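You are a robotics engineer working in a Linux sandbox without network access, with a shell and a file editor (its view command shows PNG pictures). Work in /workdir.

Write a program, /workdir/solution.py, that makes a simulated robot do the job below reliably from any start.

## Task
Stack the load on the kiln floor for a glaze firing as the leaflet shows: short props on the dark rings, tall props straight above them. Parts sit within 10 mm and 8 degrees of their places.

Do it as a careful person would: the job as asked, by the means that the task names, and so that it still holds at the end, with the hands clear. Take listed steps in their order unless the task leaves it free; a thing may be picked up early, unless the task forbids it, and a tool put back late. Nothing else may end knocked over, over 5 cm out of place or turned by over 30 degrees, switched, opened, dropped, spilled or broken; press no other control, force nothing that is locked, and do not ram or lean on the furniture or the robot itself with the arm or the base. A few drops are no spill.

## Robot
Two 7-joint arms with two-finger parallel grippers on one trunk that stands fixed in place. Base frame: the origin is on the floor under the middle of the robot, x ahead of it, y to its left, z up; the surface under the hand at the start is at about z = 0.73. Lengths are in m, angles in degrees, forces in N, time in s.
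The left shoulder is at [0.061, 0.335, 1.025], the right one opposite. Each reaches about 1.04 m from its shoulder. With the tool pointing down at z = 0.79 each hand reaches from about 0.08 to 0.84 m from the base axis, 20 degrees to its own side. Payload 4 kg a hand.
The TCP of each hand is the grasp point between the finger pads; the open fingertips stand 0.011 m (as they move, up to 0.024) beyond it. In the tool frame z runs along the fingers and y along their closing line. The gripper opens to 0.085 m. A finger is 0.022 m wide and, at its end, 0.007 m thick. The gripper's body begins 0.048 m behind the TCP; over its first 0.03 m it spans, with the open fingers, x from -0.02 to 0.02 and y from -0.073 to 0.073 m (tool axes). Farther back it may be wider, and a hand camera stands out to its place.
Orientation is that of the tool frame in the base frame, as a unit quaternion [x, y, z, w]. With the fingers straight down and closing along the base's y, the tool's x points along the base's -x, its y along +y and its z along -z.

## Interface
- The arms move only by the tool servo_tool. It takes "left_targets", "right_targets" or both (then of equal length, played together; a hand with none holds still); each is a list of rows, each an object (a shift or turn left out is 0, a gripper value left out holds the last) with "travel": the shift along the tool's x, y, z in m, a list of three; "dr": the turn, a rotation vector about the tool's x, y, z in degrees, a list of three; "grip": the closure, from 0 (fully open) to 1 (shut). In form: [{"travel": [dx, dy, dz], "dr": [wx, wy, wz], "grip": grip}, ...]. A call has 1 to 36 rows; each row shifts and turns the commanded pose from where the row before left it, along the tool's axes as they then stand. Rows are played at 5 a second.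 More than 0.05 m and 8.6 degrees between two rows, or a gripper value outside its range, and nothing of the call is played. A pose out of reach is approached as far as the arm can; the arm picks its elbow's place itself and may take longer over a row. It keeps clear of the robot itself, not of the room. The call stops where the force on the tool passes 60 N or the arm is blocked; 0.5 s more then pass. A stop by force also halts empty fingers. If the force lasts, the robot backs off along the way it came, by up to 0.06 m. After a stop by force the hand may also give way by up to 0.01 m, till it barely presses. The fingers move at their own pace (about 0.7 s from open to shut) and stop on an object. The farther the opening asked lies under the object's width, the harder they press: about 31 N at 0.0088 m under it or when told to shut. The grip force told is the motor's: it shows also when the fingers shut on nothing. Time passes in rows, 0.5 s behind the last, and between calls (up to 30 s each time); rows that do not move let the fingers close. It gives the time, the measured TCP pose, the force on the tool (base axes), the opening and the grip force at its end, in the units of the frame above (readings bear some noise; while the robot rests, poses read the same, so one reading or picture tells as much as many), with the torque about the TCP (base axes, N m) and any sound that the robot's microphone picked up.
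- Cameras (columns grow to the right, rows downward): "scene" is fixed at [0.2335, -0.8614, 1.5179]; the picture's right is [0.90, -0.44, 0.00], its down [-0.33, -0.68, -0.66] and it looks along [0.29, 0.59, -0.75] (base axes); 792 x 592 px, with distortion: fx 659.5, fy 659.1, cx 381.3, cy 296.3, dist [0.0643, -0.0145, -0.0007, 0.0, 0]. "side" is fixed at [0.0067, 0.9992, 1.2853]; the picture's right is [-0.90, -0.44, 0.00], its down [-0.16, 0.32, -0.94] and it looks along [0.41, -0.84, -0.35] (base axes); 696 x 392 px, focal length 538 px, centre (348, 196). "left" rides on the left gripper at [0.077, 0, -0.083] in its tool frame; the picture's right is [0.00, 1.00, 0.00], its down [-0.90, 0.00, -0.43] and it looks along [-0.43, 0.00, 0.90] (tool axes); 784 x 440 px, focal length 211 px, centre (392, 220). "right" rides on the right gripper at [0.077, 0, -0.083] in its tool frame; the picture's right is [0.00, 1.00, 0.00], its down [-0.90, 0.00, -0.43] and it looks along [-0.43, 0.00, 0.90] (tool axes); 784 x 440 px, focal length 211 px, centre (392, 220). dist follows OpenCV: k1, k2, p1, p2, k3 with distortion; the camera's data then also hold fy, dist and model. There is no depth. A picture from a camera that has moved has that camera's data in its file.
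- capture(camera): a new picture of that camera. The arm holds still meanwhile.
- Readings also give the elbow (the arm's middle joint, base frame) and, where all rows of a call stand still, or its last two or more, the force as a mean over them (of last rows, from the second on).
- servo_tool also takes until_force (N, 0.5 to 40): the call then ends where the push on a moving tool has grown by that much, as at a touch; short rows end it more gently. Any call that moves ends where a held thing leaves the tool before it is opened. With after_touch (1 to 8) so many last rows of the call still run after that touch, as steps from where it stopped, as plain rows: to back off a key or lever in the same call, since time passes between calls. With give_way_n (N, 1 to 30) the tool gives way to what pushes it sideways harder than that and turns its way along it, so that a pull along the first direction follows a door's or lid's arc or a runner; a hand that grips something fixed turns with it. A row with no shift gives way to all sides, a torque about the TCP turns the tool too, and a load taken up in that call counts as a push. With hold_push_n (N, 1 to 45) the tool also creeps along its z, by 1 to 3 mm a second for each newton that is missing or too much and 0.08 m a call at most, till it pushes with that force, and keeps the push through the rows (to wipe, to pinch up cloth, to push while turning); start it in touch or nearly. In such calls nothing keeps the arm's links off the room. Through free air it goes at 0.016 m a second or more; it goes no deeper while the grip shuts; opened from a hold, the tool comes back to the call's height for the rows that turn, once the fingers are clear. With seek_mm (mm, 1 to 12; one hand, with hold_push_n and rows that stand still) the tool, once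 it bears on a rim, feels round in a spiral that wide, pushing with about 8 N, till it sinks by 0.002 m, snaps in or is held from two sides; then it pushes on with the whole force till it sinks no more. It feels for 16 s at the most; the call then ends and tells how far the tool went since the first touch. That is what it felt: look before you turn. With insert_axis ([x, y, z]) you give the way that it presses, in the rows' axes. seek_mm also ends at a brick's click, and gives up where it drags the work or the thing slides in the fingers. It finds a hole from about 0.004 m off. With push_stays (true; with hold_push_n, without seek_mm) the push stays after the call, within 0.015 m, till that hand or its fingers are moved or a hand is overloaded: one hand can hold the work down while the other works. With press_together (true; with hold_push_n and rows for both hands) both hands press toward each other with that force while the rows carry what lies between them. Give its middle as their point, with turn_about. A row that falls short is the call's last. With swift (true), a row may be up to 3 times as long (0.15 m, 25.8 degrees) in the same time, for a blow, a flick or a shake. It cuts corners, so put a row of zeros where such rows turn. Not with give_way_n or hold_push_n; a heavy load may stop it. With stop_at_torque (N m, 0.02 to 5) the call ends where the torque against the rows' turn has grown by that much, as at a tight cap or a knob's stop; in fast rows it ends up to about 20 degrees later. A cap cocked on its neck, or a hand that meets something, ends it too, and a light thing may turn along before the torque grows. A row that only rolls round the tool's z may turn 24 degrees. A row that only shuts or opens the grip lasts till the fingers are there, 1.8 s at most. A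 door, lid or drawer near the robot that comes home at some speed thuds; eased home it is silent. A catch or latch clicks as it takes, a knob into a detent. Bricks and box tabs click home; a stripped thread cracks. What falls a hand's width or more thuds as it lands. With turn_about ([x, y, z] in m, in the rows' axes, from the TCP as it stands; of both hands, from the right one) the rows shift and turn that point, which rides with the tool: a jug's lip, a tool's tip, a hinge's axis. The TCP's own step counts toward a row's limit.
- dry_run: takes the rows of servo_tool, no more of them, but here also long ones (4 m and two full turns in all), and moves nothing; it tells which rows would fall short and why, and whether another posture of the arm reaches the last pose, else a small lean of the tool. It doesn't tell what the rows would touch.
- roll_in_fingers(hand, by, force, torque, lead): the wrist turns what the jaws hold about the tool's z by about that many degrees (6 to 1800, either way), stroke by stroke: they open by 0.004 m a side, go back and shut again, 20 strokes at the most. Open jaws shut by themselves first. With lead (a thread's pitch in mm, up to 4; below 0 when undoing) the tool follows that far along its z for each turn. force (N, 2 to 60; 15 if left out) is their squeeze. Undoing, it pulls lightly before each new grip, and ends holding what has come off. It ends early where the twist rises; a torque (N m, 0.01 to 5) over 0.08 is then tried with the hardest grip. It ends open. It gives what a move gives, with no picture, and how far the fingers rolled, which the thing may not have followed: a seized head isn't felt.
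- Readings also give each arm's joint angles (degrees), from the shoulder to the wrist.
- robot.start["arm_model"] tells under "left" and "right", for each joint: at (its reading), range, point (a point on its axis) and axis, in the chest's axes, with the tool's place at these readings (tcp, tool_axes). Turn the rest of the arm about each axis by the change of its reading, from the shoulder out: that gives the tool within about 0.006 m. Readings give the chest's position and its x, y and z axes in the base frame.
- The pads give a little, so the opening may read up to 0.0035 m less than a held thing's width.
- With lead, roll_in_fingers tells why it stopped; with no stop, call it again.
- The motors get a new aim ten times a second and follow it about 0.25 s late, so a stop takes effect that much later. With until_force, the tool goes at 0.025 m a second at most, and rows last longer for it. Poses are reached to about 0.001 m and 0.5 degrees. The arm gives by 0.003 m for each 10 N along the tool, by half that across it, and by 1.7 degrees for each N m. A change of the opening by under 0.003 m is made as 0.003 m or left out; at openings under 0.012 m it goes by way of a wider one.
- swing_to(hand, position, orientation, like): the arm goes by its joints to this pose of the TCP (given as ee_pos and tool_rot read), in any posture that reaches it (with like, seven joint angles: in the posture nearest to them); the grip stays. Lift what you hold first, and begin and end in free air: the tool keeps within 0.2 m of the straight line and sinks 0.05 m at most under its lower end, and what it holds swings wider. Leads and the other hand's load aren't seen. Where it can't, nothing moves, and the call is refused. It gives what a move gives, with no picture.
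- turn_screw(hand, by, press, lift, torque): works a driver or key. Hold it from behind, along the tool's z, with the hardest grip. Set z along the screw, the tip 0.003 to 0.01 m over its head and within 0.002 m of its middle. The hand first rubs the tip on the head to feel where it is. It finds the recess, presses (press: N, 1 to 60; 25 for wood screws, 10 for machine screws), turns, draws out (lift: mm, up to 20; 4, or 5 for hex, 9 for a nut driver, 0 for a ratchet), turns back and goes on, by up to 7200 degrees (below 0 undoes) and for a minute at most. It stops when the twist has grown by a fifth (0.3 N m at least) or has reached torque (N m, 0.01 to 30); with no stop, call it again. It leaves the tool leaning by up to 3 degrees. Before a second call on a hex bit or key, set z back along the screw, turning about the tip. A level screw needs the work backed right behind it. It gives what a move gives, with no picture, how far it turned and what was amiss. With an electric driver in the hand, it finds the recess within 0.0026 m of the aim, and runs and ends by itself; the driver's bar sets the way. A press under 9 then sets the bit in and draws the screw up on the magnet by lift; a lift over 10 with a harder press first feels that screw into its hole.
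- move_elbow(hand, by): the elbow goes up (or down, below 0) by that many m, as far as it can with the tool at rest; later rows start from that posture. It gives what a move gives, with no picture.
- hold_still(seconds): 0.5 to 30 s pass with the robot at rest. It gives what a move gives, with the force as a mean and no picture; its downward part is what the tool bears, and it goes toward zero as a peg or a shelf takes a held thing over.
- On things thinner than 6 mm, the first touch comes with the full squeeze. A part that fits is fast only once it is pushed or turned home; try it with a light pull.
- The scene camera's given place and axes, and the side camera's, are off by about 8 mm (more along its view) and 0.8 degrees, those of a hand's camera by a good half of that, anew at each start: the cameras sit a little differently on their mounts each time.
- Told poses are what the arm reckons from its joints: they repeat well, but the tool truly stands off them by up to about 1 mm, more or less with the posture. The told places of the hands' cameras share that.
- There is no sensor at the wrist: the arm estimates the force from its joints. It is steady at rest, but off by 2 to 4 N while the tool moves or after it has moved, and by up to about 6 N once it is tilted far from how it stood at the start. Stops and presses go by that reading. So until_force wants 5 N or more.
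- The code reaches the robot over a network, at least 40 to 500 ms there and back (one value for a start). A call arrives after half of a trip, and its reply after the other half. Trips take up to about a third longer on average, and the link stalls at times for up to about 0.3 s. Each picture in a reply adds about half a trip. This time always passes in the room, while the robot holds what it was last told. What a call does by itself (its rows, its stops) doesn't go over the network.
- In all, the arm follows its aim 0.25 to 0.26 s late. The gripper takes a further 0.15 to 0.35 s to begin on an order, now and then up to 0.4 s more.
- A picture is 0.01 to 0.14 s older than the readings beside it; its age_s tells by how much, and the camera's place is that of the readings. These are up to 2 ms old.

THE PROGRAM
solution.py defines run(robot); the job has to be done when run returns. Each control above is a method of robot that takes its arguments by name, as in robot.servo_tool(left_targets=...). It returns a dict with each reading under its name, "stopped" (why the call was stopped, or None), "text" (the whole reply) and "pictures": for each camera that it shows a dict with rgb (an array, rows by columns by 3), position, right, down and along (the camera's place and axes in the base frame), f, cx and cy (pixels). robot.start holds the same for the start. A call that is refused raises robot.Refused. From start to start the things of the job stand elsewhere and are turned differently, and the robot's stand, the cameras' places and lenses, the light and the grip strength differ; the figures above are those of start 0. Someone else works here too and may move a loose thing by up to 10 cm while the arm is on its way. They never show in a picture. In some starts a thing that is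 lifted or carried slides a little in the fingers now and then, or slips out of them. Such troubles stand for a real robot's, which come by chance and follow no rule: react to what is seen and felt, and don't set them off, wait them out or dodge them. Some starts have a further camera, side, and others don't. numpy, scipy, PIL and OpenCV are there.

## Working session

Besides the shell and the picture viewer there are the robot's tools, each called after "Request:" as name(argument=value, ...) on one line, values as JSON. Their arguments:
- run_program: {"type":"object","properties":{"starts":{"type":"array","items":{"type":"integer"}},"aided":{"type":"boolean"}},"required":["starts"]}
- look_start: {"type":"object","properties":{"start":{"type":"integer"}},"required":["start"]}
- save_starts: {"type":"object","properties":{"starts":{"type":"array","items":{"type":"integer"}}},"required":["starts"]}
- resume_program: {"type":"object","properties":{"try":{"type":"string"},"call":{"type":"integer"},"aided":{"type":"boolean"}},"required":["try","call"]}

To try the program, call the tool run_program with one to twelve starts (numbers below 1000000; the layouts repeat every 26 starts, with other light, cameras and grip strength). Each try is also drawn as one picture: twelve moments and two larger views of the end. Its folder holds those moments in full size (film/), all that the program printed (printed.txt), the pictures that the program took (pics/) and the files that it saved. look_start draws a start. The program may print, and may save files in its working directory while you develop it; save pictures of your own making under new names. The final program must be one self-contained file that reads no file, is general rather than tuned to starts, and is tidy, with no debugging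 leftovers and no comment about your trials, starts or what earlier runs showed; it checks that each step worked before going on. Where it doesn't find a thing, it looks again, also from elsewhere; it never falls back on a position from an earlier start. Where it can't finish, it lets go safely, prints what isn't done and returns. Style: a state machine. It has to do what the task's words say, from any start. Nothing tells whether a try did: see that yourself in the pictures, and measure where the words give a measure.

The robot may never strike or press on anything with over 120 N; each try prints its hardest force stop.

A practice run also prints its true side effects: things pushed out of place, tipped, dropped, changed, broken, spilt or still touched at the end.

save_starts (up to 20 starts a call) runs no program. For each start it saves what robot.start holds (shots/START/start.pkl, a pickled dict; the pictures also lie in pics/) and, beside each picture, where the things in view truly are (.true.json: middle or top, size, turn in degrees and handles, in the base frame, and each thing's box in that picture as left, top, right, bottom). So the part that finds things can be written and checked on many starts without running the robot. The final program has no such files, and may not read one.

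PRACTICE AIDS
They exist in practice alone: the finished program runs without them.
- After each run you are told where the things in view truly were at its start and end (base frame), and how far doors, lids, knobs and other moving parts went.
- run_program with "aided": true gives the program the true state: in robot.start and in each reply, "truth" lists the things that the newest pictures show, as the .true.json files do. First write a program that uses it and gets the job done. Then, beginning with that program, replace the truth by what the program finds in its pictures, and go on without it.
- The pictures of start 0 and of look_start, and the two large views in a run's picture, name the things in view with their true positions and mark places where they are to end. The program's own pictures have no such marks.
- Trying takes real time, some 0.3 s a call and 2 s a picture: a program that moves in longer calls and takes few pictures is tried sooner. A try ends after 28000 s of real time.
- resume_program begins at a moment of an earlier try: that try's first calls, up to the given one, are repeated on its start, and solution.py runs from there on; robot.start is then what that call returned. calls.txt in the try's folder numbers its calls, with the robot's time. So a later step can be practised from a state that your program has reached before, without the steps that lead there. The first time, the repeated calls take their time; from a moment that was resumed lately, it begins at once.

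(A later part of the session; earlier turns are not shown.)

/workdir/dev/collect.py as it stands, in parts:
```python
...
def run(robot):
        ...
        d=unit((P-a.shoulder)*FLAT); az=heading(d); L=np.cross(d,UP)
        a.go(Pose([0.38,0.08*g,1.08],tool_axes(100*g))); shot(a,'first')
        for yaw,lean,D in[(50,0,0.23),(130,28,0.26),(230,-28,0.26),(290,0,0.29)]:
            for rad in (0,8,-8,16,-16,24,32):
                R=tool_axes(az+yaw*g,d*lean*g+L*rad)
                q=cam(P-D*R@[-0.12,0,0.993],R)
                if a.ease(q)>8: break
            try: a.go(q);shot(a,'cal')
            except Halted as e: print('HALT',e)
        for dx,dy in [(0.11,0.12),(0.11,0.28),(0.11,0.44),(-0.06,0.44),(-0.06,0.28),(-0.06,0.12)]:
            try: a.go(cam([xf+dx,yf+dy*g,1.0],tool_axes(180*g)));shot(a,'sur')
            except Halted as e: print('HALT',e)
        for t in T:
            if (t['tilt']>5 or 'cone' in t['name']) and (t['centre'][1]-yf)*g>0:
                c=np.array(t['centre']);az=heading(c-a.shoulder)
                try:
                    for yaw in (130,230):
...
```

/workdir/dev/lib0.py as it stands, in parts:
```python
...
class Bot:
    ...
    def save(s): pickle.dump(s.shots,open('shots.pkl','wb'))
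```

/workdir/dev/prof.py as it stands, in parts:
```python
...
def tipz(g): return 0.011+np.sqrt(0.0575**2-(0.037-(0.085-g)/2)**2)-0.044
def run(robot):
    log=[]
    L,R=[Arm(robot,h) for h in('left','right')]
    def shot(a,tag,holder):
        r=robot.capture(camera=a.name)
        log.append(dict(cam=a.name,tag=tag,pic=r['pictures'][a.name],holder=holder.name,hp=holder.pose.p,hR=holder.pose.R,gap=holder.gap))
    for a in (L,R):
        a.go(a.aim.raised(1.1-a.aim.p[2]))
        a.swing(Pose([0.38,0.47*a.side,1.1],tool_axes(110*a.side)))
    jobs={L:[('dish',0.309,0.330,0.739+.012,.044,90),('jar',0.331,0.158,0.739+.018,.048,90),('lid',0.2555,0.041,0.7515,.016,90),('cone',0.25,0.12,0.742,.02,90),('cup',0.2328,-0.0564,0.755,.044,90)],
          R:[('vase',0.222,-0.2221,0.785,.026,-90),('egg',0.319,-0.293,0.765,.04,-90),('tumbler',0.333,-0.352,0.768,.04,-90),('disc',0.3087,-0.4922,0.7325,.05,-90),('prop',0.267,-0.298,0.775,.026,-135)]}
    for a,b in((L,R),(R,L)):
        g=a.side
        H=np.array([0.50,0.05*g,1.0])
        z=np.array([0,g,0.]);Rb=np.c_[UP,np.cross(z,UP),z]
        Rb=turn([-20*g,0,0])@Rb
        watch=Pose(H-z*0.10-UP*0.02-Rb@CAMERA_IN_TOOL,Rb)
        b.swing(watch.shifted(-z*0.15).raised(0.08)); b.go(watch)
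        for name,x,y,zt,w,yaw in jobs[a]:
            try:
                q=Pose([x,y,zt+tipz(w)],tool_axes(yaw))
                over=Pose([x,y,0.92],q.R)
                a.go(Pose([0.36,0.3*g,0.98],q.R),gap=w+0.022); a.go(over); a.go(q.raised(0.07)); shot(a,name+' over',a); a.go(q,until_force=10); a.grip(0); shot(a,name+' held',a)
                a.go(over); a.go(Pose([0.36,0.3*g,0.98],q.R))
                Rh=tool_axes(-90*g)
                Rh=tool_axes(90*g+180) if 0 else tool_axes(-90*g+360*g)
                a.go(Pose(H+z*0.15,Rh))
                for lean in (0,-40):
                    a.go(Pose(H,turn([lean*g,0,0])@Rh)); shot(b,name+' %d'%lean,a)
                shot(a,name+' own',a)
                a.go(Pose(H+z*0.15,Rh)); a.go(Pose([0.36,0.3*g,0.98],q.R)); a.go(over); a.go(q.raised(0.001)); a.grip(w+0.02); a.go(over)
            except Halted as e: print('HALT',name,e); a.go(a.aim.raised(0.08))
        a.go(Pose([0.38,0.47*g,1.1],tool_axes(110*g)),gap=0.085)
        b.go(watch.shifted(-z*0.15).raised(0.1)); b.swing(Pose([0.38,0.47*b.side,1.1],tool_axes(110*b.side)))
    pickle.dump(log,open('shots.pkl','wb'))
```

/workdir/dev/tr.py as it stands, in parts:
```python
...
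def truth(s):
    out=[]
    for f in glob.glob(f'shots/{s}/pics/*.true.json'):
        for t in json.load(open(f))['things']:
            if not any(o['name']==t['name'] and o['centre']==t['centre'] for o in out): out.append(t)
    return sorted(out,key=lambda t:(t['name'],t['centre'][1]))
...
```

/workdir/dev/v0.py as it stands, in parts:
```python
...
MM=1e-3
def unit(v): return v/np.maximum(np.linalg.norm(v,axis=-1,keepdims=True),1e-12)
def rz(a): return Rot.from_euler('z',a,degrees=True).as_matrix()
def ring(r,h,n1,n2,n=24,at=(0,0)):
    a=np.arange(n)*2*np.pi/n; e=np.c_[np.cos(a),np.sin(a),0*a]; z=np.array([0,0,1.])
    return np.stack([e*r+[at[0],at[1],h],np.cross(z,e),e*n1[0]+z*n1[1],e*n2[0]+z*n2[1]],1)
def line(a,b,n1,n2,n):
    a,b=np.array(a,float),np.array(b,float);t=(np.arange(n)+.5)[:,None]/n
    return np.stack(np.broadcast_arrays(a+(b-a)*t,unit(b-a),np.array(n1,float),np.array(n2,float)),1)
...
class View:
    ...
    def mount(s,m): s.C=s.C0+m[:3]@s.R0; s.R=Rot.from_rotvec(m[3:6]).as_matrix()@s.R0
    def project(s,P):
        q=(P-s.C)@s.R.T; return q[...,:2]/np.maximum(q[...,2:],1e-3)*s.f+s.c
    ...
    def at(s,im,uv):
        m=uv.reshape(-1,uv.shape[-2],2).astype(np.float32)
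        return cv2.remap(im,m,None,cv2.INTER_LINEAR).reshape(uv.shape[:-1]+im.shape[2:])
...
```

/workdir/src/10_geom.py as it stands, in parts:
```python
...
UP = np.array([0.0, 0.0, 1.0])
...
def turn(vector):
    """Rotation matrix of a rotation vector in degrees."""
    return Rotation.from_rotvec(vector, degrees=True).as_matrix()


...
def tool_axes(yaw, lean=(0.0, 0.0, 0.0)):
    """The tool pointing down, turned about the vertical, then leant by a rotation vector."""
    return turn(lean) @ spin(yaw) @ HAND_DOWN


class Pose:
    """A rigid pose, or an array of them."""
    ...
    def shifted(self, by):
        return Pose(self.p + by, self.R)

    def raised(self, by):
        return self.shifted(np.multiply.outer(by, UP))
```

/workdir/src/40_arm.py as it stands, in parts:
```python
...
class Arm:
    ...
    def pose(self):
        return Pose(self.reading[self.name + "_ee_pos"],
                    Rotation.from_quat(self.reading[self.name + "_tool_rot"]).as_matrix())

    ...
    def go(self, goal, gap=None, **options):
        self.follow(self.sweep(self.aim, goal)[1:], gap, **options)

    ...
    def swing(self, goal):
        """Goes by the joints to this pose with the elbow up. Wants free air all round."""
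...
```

Request:
run_program(starts=[3], aided=true)

```text
start 3: the program ran to its end; ended at 375 s after 164 calls; force stops 0; side effects: none; picture: runs/009_start3/film.png
truly, at the start (base frame, m): kiln floor middle [0.413, -0.05, 0.761], turned -90.0 degrees; short kiln prop middle [0.222, 0.233, 0.76], turned 0.0 degrees; short kiln prop middle [0.391, 0.391, 0.743], turned -2.0 degrees; short kiln prop middle [0.254, 0.172, 0.76], turned 73.0 degrees; vented kiln batt middle [0.455, 0.205, 0.751], turned -90.0 degrees; tall kiln prop middle [0.267, -0.298, 0.77], turned 98.0 degrees; tall kiln prop middle [0.24, -0.488, 0.743], turned 180.0 degrees; tall kiln prop middle [0.238, -0.347, 0.77], turned -24.0 degrees; vented kiln batt middle [0.455, -0.305, 0.751], turned -90.0 degrees; salt dish middle [0.309, 0.33, 0.752], turned -116.0 degrees; small tumbler middle [0.333, -0.352, 0.764], turned -9.0 degrees; salt dish middle [0.33, 0.225, 0.752], turned -90.0 degrees; small tumbler middle [0.43, -0.496, 0.749], turned -5.0 degrees; cone pack middle [0.25, 0.12, 0.756], turned -90.0 degrees; egg cup middle [0.319, -0.293, 0.76], turned -170.0 degrees; little jar middle [0.331, 0.158, 0.76], turned 0.0 degrees
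truly, at the end (base frame, m): kiln floor middle [0.413, -0.05, 0.761], turned -90.0 degrees; short kiln prop middle [0.222, 0.233, 0.76], turned 0.0 degrees; short kiln prop middle [0.391, 0.391, 0.743], turned -2.0 degrees; short kiln prop middle [0.254, 0.172, 0.76], turned 73.0 degrees; vented kiln batt middle [0.455, 0.205, 0.751], turned -90.0 degrees; tall kiln prop middle [0.267, -0.298, 0.77], turned 98.0 degrees; tall kiln prop middle [0.24, -0.488, 0.743], turned 180.0 degrees; tall kiln prop middle [0.238, -0.347, 0.77], turned -24.0 degrees; vented kiln batt middle [0.455, -0.305, 0.751], turned -90.0 degrees; salt dish middle [0.31, 0.329, 0.752], turned -106.0 degrees; small tumbler middle [0.332, -0.352, 0.764], turned -11.0 degrees; salt dish middle [0.33, 0.225, 0.752], turned -90.0 degrees; small tumbler middle [0.43, -0.496, 0.749], turned -5.0 degrees; cone pack middle [0.25, 0.12, 0.756], turned -90.0 degrees; egg cup middle [0.319, -0.293, 0.76], turned -170.0 degrees; little jar middle [0.293, 0.111, 0.76], turned 6.0 degrees
HALT cone stopped in row 2 (left hand): the force on the tool changed by as much as was asked; the commanded pose now lies on the row's line, as far along as the tool got
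HALT vase the right arm fell short
HALT egg stopped in row 3 (right hand): the force on the tool changed by as much as was asked; the commanded pose now lies on the row's line, as far along as the tool got
HALT prop the right arm fell short
```

```bash
cd /workdir; cat > dev/show.py <<'E'
import pickle,cv2,numpy as np,sys
S=pickle.load(open(sys.argv[1],'rb'))
ims=[]
for s in S:
    print(s['tag'],round(s['gap'],4),end=' | ')
    im=s['pic']['rgb'][:,:,::-1][0:380,242:542].copy();cv2.putText(im,s['tag'],(3,14),0,0.5,(0,255,0),1);ims.append(im)
while len(ims)%7: ims.append(ims[0]*0)
cv2.imwrite('view/a.png',np.vstack([np.hstack(ims[i:i+7]) for i in range(0,len(ims),7)]))
E
python3 dev/show.py runs/009_start3/shots.pkl; tail -5 runs/009_start3/calls.txt
```

```text
dish over 0.0662 | dish held 0.0437 | dish 0 0.0433 | dish -40 0.0425 | dish own 0.0425 | jar over 0.0699 | jar held 0.0 | jar 0 0.0 | jar -40 0.0 | jar own 0.0 | lid over 0.0377 | lid held 0.0148 | lid 0 0.0148 | lid -40 0.0148 | lid own 0.0148 | cone over 0.0422 | cup over 0.0659 | cup held 0.0433 | cup 0 0.0433 | cup -40 0.0433 | cup own 0.0433 | vase over 0.0485 | egg over 0.0625 | tumbler over 0.0625 | tumbler held 0.0389 | tumbler 0 0.0389 | tumbler -40 0.0389 | tumbler own 0.0389 | disc over 0.0725 | disc held 0.0488 | disc 0 0.0488 | disc -40 0.0488 | disc own 0.0488 | prop over 0.0481 | 160 363.0 s servo_tool
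161 364.9 s servo_tool
162 368.3 s servo_tool
163 371.0 s servo_tool
164 375.2 s swing_to
```

View /workdir/view/a.png

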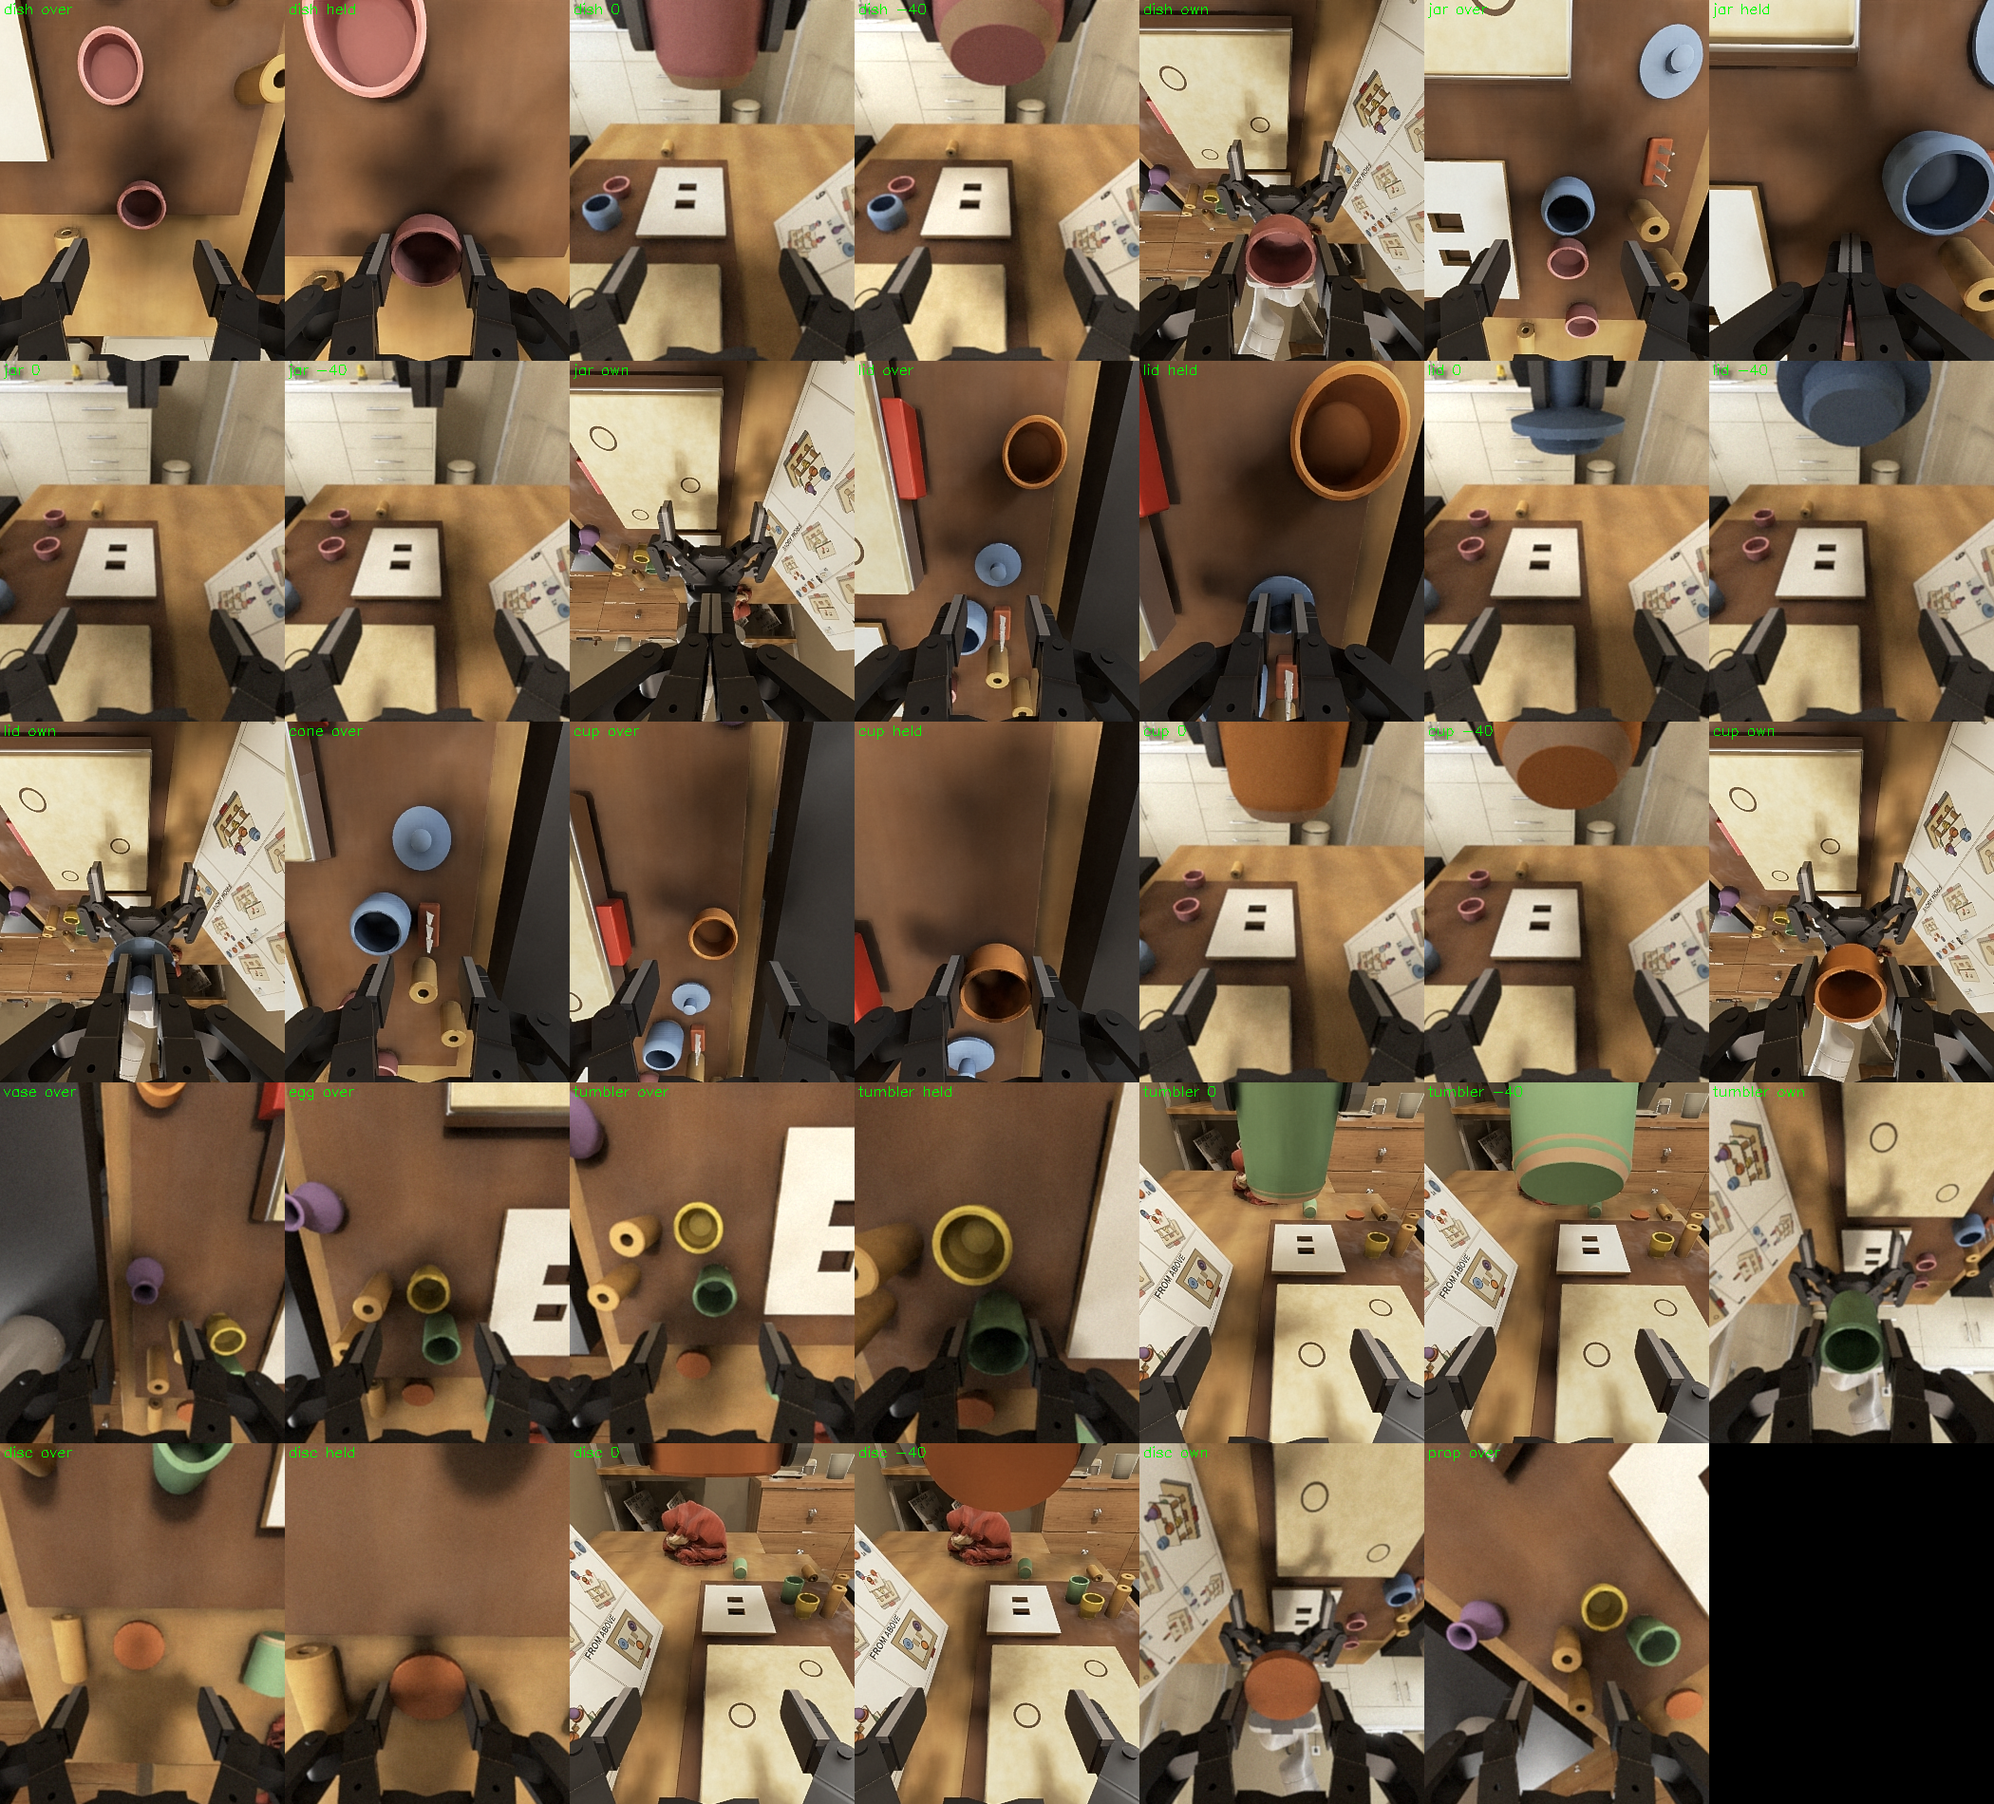

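```bash
cd /workdir; python3 - <<'E'
s=open('dev/prof.py').read()
s=s.replace("turn([-20*g,0,0])@Rb","turn([8*g,0,0])@Rb").replace("H-z*0.10-UP*0.02","H-z*0.095-UP*0.015")
s=s.replace("('jar',0.331,0.158,0.739+.018,.048,90),","('jar0',0.331,0.158,0.739+.018,.048,90),('jar',0.293,0.111,0.739+.022,.048,150),")
s=s.replace("0.785,.026,-90),('egg',0.319,-0.293,0.765,.04,-90)","0.785,.026,-170),('egg',0.319,-0.293,0.765,.04,-160)").replace("0.775,.026,-135)]","0.775,.026,-135)][:4]")
s=s.replace("q=Pose([x,y,zt+tipz(w)],tool_axes(yaw))","q=Pose([x,y,zt+tipz(w)],tool_axes(yaw,[0,20,0] if name=='vase' else [0,0,0]))")
s=s.replace("over=Pose([x,y,0.92],q.R)","over=Pose([x,y,0.90],q.R)")
s=s.replace("a.go(over); a.go(Pose([0.36,0.3*g,0.98],q.R))\n","a.go(over)\n                if a.gap<0.005: continue\n                a.go(Pose([0.42,0.2*g,0.98],q.R))\n")
s=s.replace("a.go(Pose([0.36,0.3*g,0.98],q.R),gap","a.go(Pose([0.42,0.2*g,0.98],q.R),gap")
s=s.replace("a.go(Pose([0.36,0.3*g,0.98],q.R)); a.go(over); a.go(q.raised(0.001))","a.go(Pose([0.42,0.2*g,0.98],q.R))\n                if name=='jar': q=q.shifted(np.array([0.038,0.047,0]));over=Pose([0.331,0.158,0.9],q.R)\n                a.go(over); a.go(q.raised(0.001))")
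s=s.replace("for lean in (0,-40):","for lean in (0,-40,25):")
open('dev/prof.py','w').write(s)
E
cat src/10_geom.py src/40_arm.py dev/prof.py > solution.py
```

```text
(no output)
```

Request:
run_program(starts=[3], aided=true)

```text
start 3: the program crashed; ended at 11 s after 5 calls; force stops 0; side effects: none; picture: runs/010_start3/film.png
truly, at the start (base frame, m): kiln floor middle [0.413, -0.05, 0.761], turned -90.0 degrees; short kiln prop middle [0.222, 0.233, 0.76], turned 0.0 degrees; short kiln prop middle [0.391, 0.391, 0.743], turned -2.0 degrees; short kiln prop middle [0.254, 0.172, 0.76], turned 73.0 degrees; vented kiln batt middle [0.455, 0.205, 0.751], turned -90.0 degrees; tall kiln prop middle [0.267, -0.298, 0.77], turned 98.0 degrees; tall kiln prop middle [0.24, -0.488, 0.743], turned 180.0 degrees; tall kiln prop middle [0.238, -0.347, 0.77], turned -24.0 degrees; vented kiln batt middle [0.455, -0.305, 0.751], turned -90.0 degrees; salt dish middle [0.309, 0.33, 0.752], turned -116.0 degrees; small tumbler middle [0.333, -0.352, 0.764], turned -9.0 degrees; salt dish middle [0.33, 0.225, 0.752], turned -90.0 degrees; small tumbler middle [0.43, -0.496, 0.749], turned -5.0 degrees; cone pack middle [0.25, 0.12, 0.756], turned -90.0 degrees; egg cup middle [0.319, -0.293, 0.76], turned -170.0 degrees; little jar middle [0.331, 0.158, 0.76], turned 0.0 degrees
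truly, at the end (base frame, m): kiln floor middle [0.413, -0.05, 0.761], turned -90.0 degrees; short kiln prop middle [0.222, 0.233, 0.76], turned 0.0 degrees; short kiln prop middle [0.391, 0.391, 0.743], turned -2.0 degrees; short kiln prop middle [0.254, 0.172, 0.76], turned 73.0 degrees; vented kiln batt middle [0.455, 0.205, 0.751], turned -90.0 degrees; tall kiln prop middle [0.267, -0.298, 0.77], turned 98.0 degrees; tall kiln prop middle [0.24, -0.488, 0.743], turned 180.0 degrees; tall kiln prop middle [0.238, -0.347, 0.77], turned -24.0 degrees; vented kiln batt middle [0.455, -0.305, 0.751], turned -90.0 degrees; salt dish middle [0.309, 0.33, 0.752], turned -116.0 degrees; small tumbler middle [0.333, -0.352, 0.764], turned -9.0 degrees; salt dish middle [0.33, 0.225, 0.752], turned -90.0 degrees; small tumbler middle [0.43, -0.496, 0.749], turned -5.0 degrees; cone pack middle [0.25, 0.12, 0.756], turned -90.0 degrees; egg cup middle [0.319, -0.293, 0.76], turned -170.0 degrees; little jar middle [0.331, 0.158, 0.76], turned 0.0 degrees
Traceback (most recent call last):
  File "solution.py", line 245, in swing
    self.reading = self.robot.swing_to(
                   ~~~~~~~~~~~~~~~~~~~^
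Refused: it found no way there; nothing moved

During handling of the above exception, another exception occurred:

Traceback (most recent call last):
  File "solution.py", line 270, in run
    b.swing(watch.shifted(-z*0.15).raised(0.08)); b.go(watch)
    ~~~~~~~^^^^^^^^^^^^^^^^^^^^^^^^^^^^^^^^^^^^^
  File "solution.py", line 249, in swing
    raise Halted(str(why))
<run_path>.Halted: it found no way there; nothing moved
```

```bash
cd /workdir; python3 - <<'E'
s=open('dev/prof.py').read()
s=s.replace("b.swing(watch.shifted(-z*0.15).raised(0.08)); b.go(watch)","w0=Pose(watch.p-z*0.15+UP*0.05,turn([-28*g,0,0])@Rb); b.swing(w0)\n        try: b.go(watch)\n        except Halted as e: print(e,b.pose.p-watch.p,b.joints)")
s=s.replace("b.go(watch.shifted(-z*0.15).raised(0.1));","b.go(w0);")
s=s.replace("    pickle.dump(log","        pickle.dump(log")
open('dev/prof.py','w').write(s)
E
cat src/10_geom.py src/40_arm.py dev/prof.py > solution.py
```

```text
(no output)
```

Request:
run_program(starts=[3], aided=true)

```text
start 3: the program ran to its end; ended at 478 s after 212 calls; force stops 0; side effects: none; picture: runs/011_start3/film.png
truly, at the start (base frame, m): kiln floor middle [0.413, -0.05, 0.761], turned -90.0 degrees; short kiln prop middle [0.222, 0.233, 0.76], turned 0.0 degrees; short kiln prop middle [0.391, 0.391, 0.743], turned -2.0 degrees; short kiln prop middle [0.254, 0.172, 0.76], turned 73.0 degrees; vented kiln batt middle [0.455, 0.205, 0.751], turned -90.0 degrees; tall kiln prop middle [0.267, -0.298, 0.77], turned 98.0 degrees; tall kiln prop middle [0.24, -0.488, 0.743], turned 180.0 degrees; tall kiln prop middle [0.238, -0.347, 0.77], turned -24.0 degrees; vented kiln batt middle [0.455, -0.305, 0.751], turned -90.0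 degrees; salt dish middle [0.309, 0.33, 0.752], turned -116.0 degrees; small tumbler middle [0.333, -0.352, 0.764], turned -9.0 degrees; salt dish middle [0.33, 0.225, 0.752], turned -90.0 degrees; small tumbler middle [0.43, -0.496, 0.749], turned -5.0 degrees; cone pack middle [0.25, 0.12, 0.756], turned -90.0 degrees; egg cup middle [0.319, -0.293, 0.76], turned -170.0 degrees; little jar middle [0.331, 0.158, 0.76], turned 0.0 degrees
truly, at the end (base frame, m): kiln floor middle [0.413, -0.05, 0.761], turned -90.0 degrees; short kiln prop middle [0.222, 0.233, 0.76], turned 0.0 degrees; short kiln prop middle [0.391, 0.391, 0.743], turned -2.0 degrees; short kiln prop middle [0.254, 0.172, 0.76], turned 73.0 degrees; vented kiln batt middle [0.455, 0.205, 0.751], turned -90.0 degrees; tall kiln prop middle [0.267, -0.298, 0.77], turned 98.0 degrees; tall kiln prop middle [0.24, -0.488, 0.743], turned 180.0 degrees; tall kiln prop middle [0.238, -0.347, 0.77], turned -24.0 degrees; vented kiln batt middle [0.455, -0.305, 0.751], turned -90.0 degrees; salt dish middle [0.31, 0.33, 0.752], turned -116.0 degrees; small tumbler middle [0.332, -0.352, 0.764], turned -10.0 degrees; salt dish middle [0.33, 0.225, 0.752], turned -90.0 degrees; small tumbler middle [0.43, -0.496, 0.749], turned -5.0 degrees; cone pack middle [0.25, 0.12, 0.756], turned -90.0 degrees; egg cup middle [0.319, -0.293, 0.76], turned -170.0 degrees; little jar middle [0.325, 0.151, 0.762], turned -37.0 degrees
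HALT egg stopped in row 3 (right hand): the force on the tool changed by as much as was asked; the commanded pose now lies on the row's line, as far along as the tool got
```

```bash
cd /workdir; cat > dev/show.py <<'E'
import pickle,cv2,numpy as np,sys
S=pickle.load(open(sys.argv[1],'rb'))
ims=[]
for s in S:
    if s['tag'].split()[1] in('own',) or (s['tag'].split()[1]=='over' and s['tag'][:3] not in ('egg','vas','con')): continue
    print(s['tag'],round(s['gap'],4),end=' | ')
    r0=0 if s['cam']!=s['holder'] else 130
    im=s['pic']['rgb'][:,:,::-1][r0:r0+220,262:522].copy();cv2.putText(im,s['tag'],(3,14),0,0.5,(0,255,0),1);ims.append(im)
while len(ims)%7: ims.append(ims[0]*0)
cv2.imwrite('view/a.png',np.vstack([np.hstack(ims[i:i+7]) for i in range(0,len(ims),7)]))
E
python3 dev/show.py runs/011_start3/shots.pkl
```

```text
dish held 0.0437 | dish 0 0.0437 | dish -40 0.0437 | dish 25 0.0437 | jar0 held 0.0477 | jar0 0 0.0477 | jar0 -40 0.0477 | jar0 25 0.0477 | jar held 0.0 | lid held 0.0148 | lid 0 0.0148 | lid -40 0.0148 | lid 25 0.0148 | cone over 0.0425 | cone held 0.02 | cone 0 0.02 | cone -40 0.02 | cone 25 0.02 | cup held 0.0433 | cup 0 0.0433 | cup -40 0.0433 | cup 25 0.0433 | vase over 0.0485 | vase held 0.0237 | vase 0 0.0237 | vase -40 0.0237 | vase 25 0.0237 | egg over 0.0629 | tumbler held 0.0389 | tumbler 0 0.0389 | tumbler -40 0.0389 | tumbler 25 0.0389 | disc held 0.0492 | disc 0 0.0488 | disc -40 0.0488 | disc 25 0.0488 | 
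```

View /workdir/view/a.png

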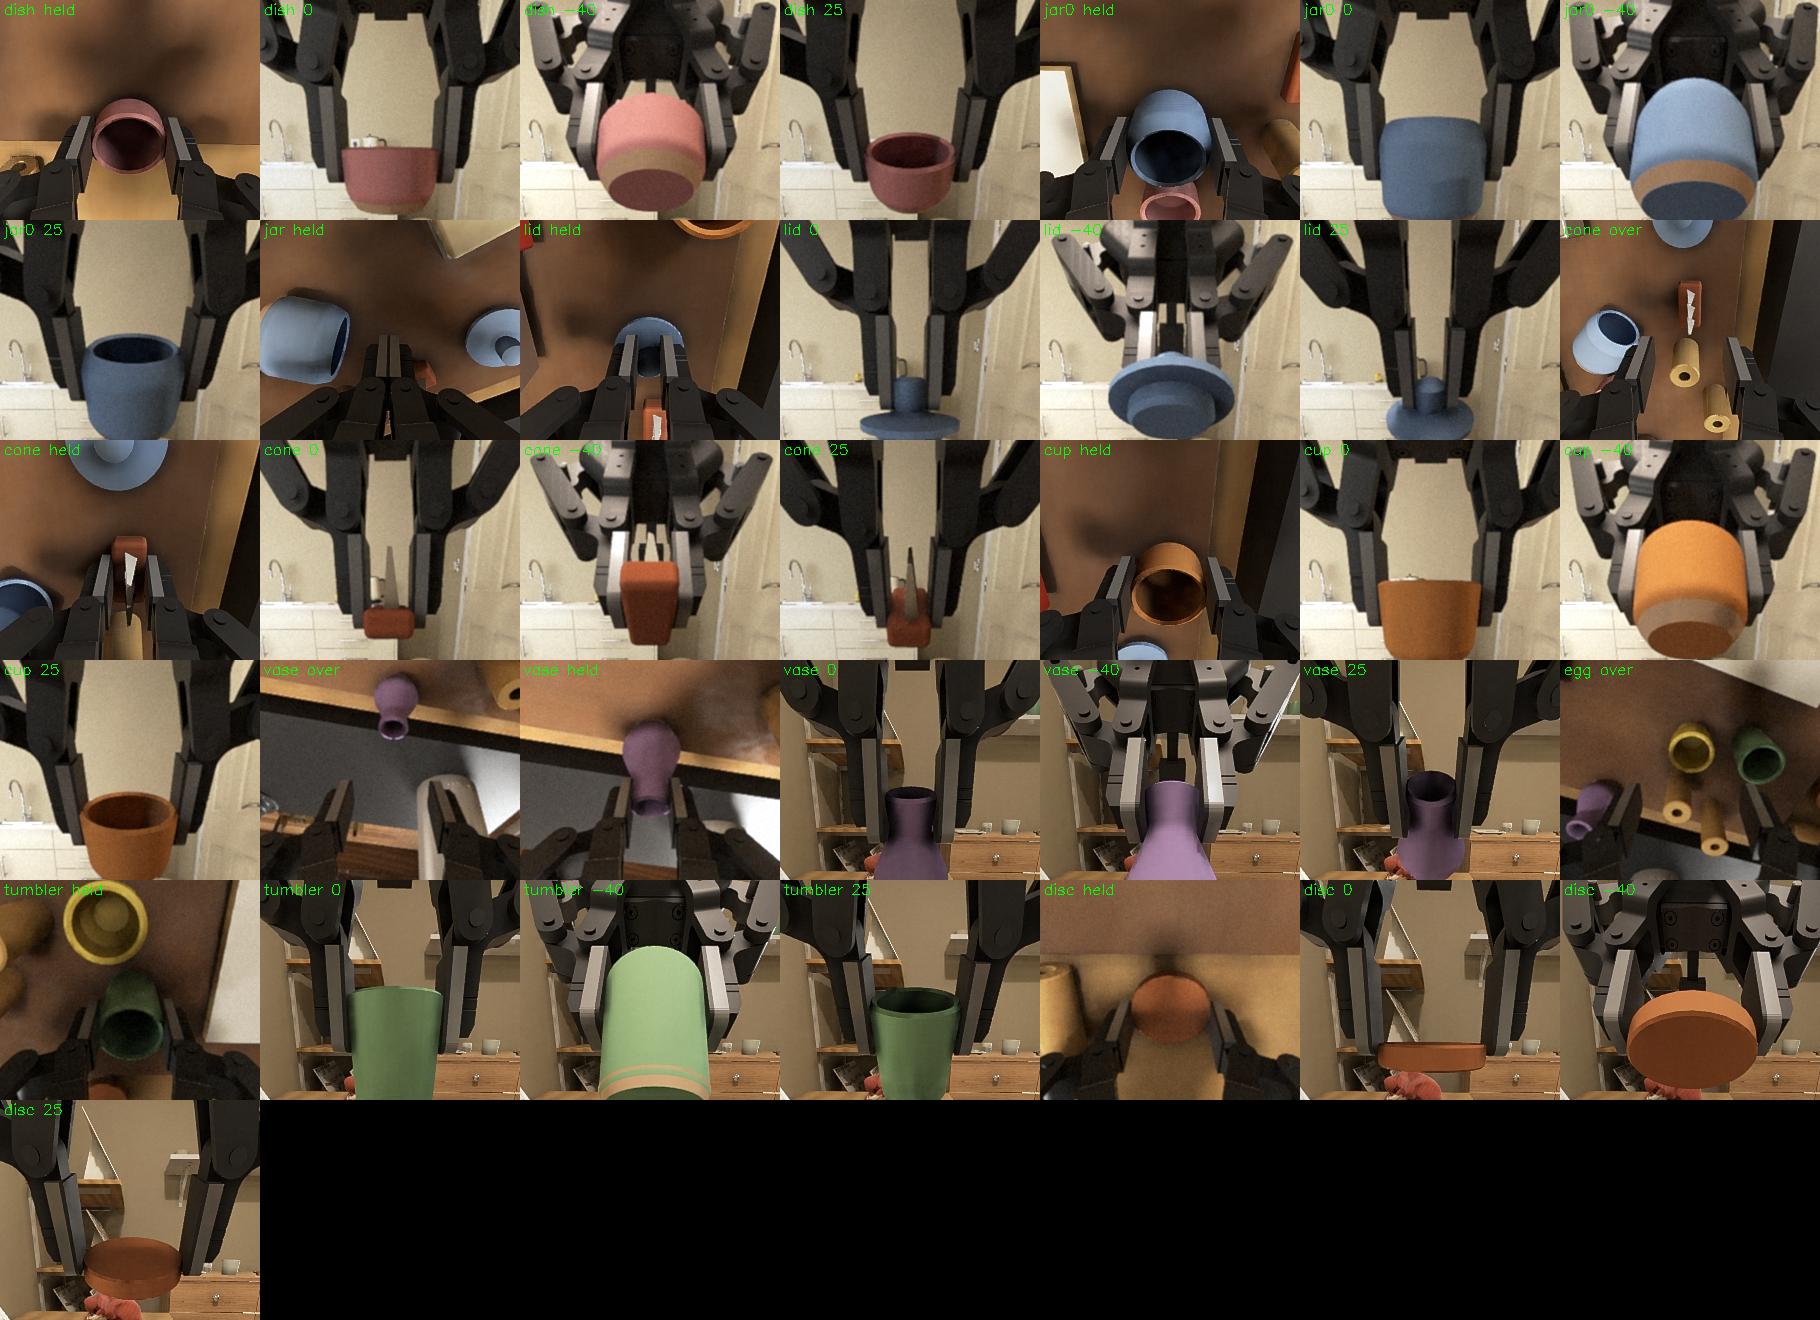

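```bash
cd /workdir; cat > dev/c2.py <<'E'
exec(open('dev/v0.py').read())
def ridges(v,P,T,L):
    uv=v.project(P);m=np.cross(P-v.C,T)@v.R.T;n=unit(m[:,:2])
    d=np.arange(-L-2,L+2.01,.25)
    pts=uv[:,None]+d[None,:,None]*n[:,None]
    pr=v.at(v.img,pts).mean(-1);ok=v.at(v.free,pts).min(1)>0
    g=np.minimum(pr[:,16:],pr[:,:-16])*0+(pr[:,16:]+pr[:,:-16])/2-pr[:,8:-8];d=d[8:-8]
    k=np.argmax(g,1);i=np.arange(len(k))
    w=np.exp(-.5*((d[None]-d[k][:,None])/1.5)**2)*np.maximum(g-.5*g[i,k][:,None],0)
    off=(w*d).sum(1)/(w.sum(1)+1e-9)
    return uv+off[:,None]*n,n,ok*np.clip(g[i,k]/25,0,1)
for run in('007_start0','008_start1','008_start3'):
    D=pickle.load(open(f'runs/{run}/shots.pkl','rb'))
    A=[(View(s['pic']),s['cam'],s['tag']) for s in D['shots']]
    F=[t for t in D['truth'] if 'floor' in t['name']][0]
    c=np.array(F['centre'])-rz(F['yaw'])@[0,-.007,0]; c[2]=.784
    def model(g):
        u,v1,v2,r=g*MM
        return np.concatenate([ring(r,0,(0,1),(0,1),24,at) for at in((u,v1),(-u,v1),(0,v2))])
    x=np.r_[c,F['yaw'],np.zeros(12),66,-47,47,14,0]
    def pts(x,v,h):
        v.f=211.3+x[20]
        v.mount(x[4:10] if h=='left' else x[10:16]);M=model(x[16:20]);R=rz(x[3]);return M[:,0]@R.T+x[:3],M[:,1]@R.T
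    for it,L in enumerate((9,6,4,3,2,2,2,2,2)):
        V=[v for v in A if v[2]=='cal' or it>3 and np.linalg.norm(v[0].C-c)<0.42]
        E=[ridges(v,*pts(x,v,h),L) for v,h,_ in V]
        def res(x):
            r=[((v.project(pts(x,v,h)[0])-e[0])*e[1]).sum(1)*e[2] for (v,h,_),e in zip(V,E)]
            return np.r_[np.concatenate(r),(x[16:20]-[66,-47,47,14])*(100 if it<5 else .01),(x[17]+x[18])*10,x[20]*100]
        o=least_squares(res,x,loss='cauchy',f_scale=max(L/5,.3),x_scale='jac');x=o.x
    print(run,len(V),np.median(np.abs(o.fun[o.fun!=0])).round(3),((x[:3]-c)*1000).round(1),(x[3]-F['yaw']).round(2),(x[4:16]*1000).round(1),x[16:].round(2),V[0][0].f,D['shots'][0]['pic']['f'],D['shots'][-1]['pic']['f'])
    np.save(f'dev/x_{run}.npy',x)
E
python3 dev/c2.py
```

```text
007_start0 16 0.166 [ 1.3 -1.3  0.8] -0.01 [ 3.5  5.1  4.2 -7.2 -2.1  3.1  1.3  0.1  6.  -1.9  6.2 -0.5] [ 66.04 -46.98  46.98  12.92  -0.  ] 211.299877487789 211.3 211.3
008_start1 20 0.189 [-0.7  0.8 -0.7] -0.19 [  4.9   3.6  -7.3   1.8   2.1 -13.7  -6.7  -0.5   3.3  -2.8   4.5 -10.5] [ 66.03 -47.02  47.02  12.93  -0.  ] 211.2998020174875 211.3 211.3
008_start3 20 0.154 [ 0.6 -1.4  1.1] 0.01 [ -6.6   0.4  -7.    4.  -21.6  -3.    0.8  -2.6 -10.   -0.5   9.1   4.9] [ 66.15 -47.02  47.02  12.91  -0.  ] 211.299880696883 211.3 211.3
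```

```bash
cd /workdir; cat > dev/rect.py <<'E'
exec(open('dev/v0.py').read())
x=np.load('dev/x_008_start3.npy')
S=pickle.load(open('runs/011_start3/shots.pkl','rb'))
k=7;ims=[]
for s in S:
    if not s['tag'].endswith(' 0'): continue
    v=View(s['pic']);v.mount(x[4:10] if s['cam']=='left' else x[10:16])
    ys=np.arange(-32*k,32*k)/k; zs=np.arange(-4*k,76*k)/k
    Y,Z=np.meshgrid(ys,zs);P=s['hp']+(Y[...,None]*s['hR'][:,1]+Z[...,None]*s['hR'][:,2])*MM
    im=v.at(v.rgb[:,:,::-1].copy(),v.project(P));im=(255*(im/255.)**.7).astype(np.uint8)
    for y in range(-30,31,10): cv2.line(im,((y+32)*k,0),((y+32)*k,999),(0,255,0),1)
    for z in range(0,76,10): cv2.line(im,(0,(z+4)*k),(999,(z+4)*k),(0,255,0),1);cv2.putText(im,str(z),(2,(z+4)*k),0,.5,(0,255,255),1)
    print(s['tag'],((v.C-s['hp'])@s['hR']*1000).round(1))
    ims.append(im)
cv2.imwrite('view/a.png',np.vstack([np.hstack(ims[:4]),np.hstack(ims[4:8])]))
E
python3 dev/rect.py
```

```text
dish 0 [-105.5    0.6    8.5]
jar0 0 [-105.8   -0.5    8.7]
lid 0 [-105.     1.1    7.1]
cone 0 [-105.3    1.4    7.9]
cup 0 [-106.3    1.5    6.9]
vase 0 [-102.1   -5.4   12.3]
tumbler 0 [-102.4   -7.6   16.3]
disc 0 [-102.4   -6.3   13.2]
```

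View /workdir/view/a.png

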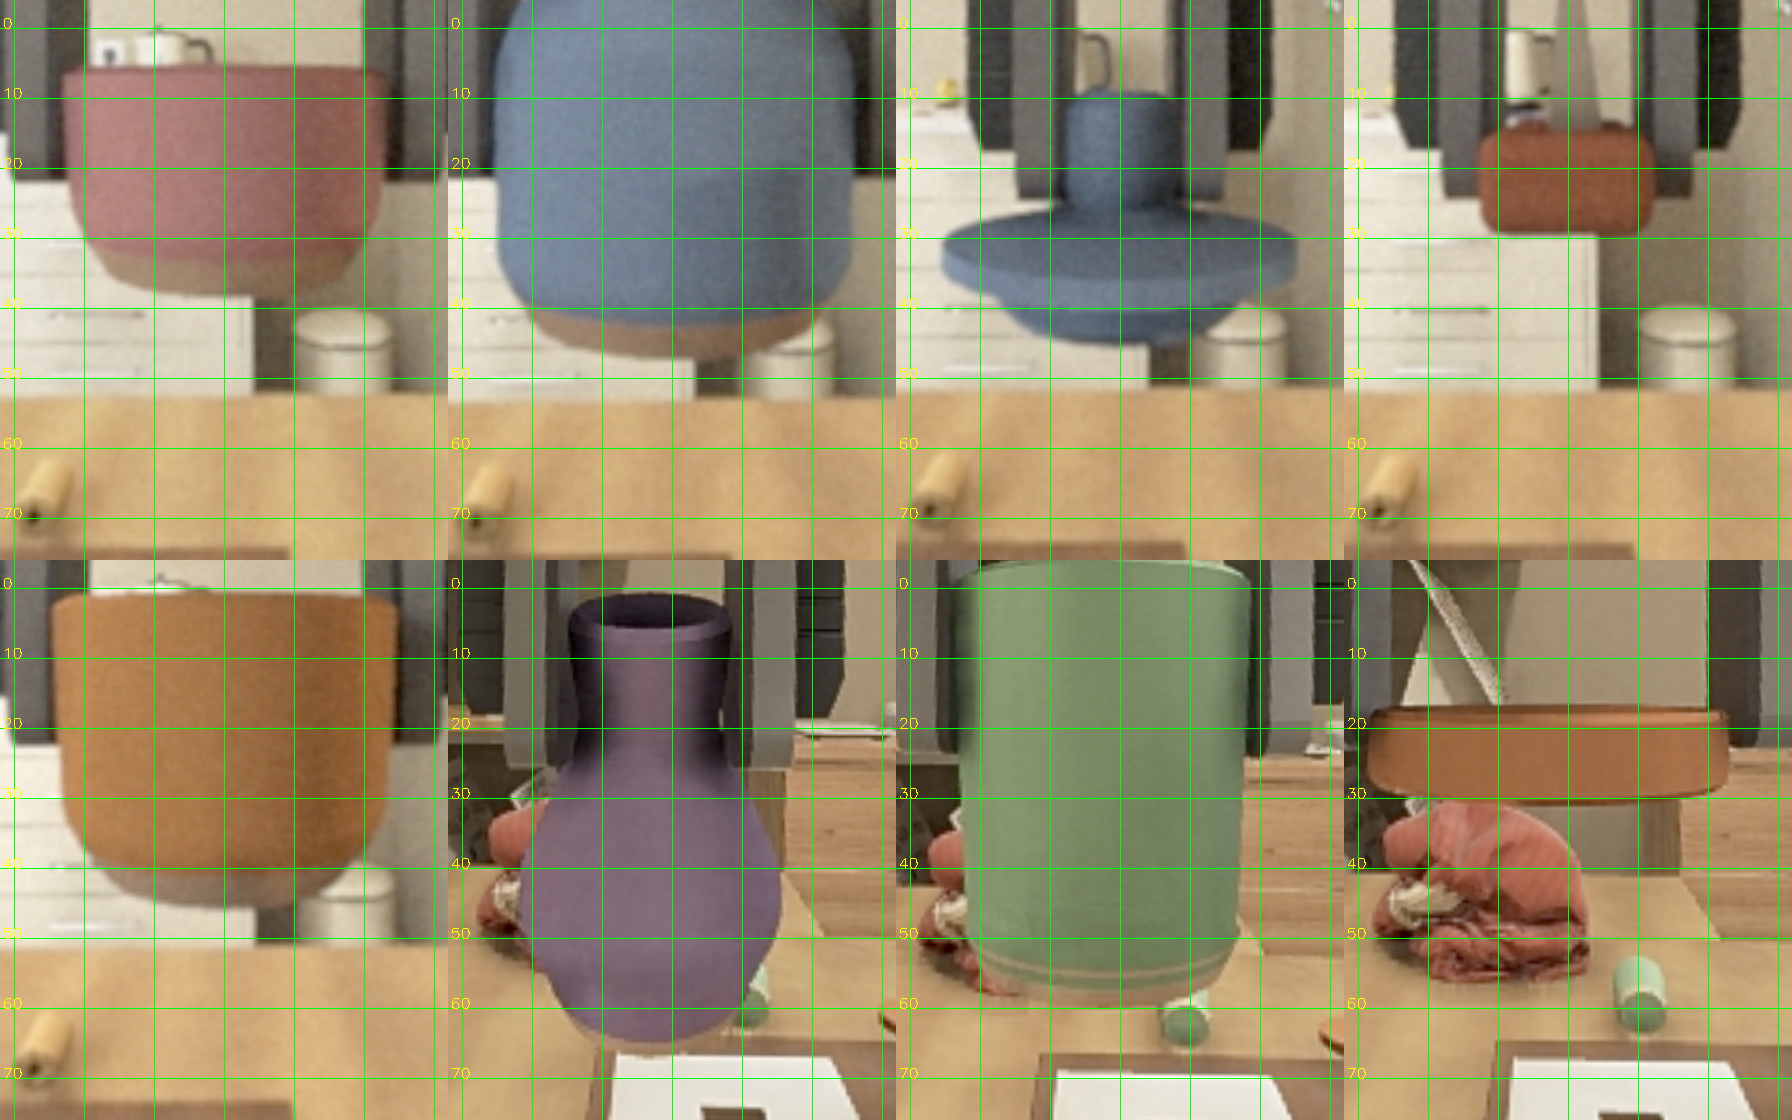

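```bash
cd /workdir; sed -i "/print(a.name,tag/d; s/print('HALT',e)/print('HALT',str(e)[:40])/" dev/collect.py; cat src/10_geom.py src/40_arm.py dev/collect.py > solution.py; python3 - <<'E'
import pickle,glob,json
for s in range(40):
    D=pickle.load(open(f'shots/{s}/start.pkl','rb'))
    P=D['pictures']
    import sys; sys.path.insert(0,'dev'); from tr import truth
    F=[t for t in truth(s) if 'floor' in t['name']][0]
    print(s,P['left']['f'],P['right']['f'],'dist' in P['left'] or 'dist' in P['right'],P['left']['cx'],F['foot_top_z'][1],end=' | ')
E
```

```text
0 211.3 211.3 False 392.0 0.784 | 1 211.3 211.3 False 392.0 0.784 | 2 211.3 211.3 False 392.0 0.784 | 3 211.3 211.3 False 392.0 0.784 | 4 211.3 211.3 False 392.0 0.784 | 5 211.3 211.3 False 392.0 0.784 | 6 211.3 211.3 False 392.0 0.784 | 7 211.3 211.3 False 392.0 0.784 | 8 211.3 211.3 False 392.0 0.784 | 9 211.3 211.3 False 392.0 0.784 | 10 211.3 211.3 False 392.0 0.784 | 11 211.3 211.3 False 392.0 0.784 | 12 211.3 211.3 False 392.0 0.784 | 13 211.3 211.3 False 392.0 0.784 | 14 211.3 211.3 False 392.0 0.784 | 15 211.3 211.3 False 392.0 0.784 | 16 211.3 211.3 False 392.0 0.784 | 17 211.3 211.3 False 392.0 0.784 | 18 211.3 211.3 False 392.0 0.784 | 19 211.3 211.3 False 392.0 0.784 | 20 211.3 211.3 False 392.0 0.784 | 21 211.3 211.3 False 392.0 0.784 | 22 211.3 211.3 False 392.0 0.784 | 23 211.3 211.3 False 392.0 0.784 | 24 211.3 211.3 False 392.0 0.784 | 25 211.3 211.3 False 392.0 0.784 | 26 211.3 211.3 False 392.0 0.784 | 27 211.3 211.3 False 392.0 0.784 | 28 211.3 211.3 False 392.0 0.784 | 29 211.3 211.3 False 392.0 0.784 | 30 211.3 211.3 False 392.0 0.784 | 31 211.3 211.3 False 392.0 0.784 | 32 211.3 211.3 False 392.0 0.784 | 33 211.3 211.3 False 392.0 0.784 | 34 211.3 211.3 False 392.0 0.784 | 35 211.3 211.3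 False 392.0 0.784 | 36 211.3 211.3 False 392.0 0.784 | 37 211.3 211.3 False 392.0 0.784 | 38 211.3 211.3 False 392.0 0.784 | 39 211.3 211.3 False 392.0 0.784 | 
```

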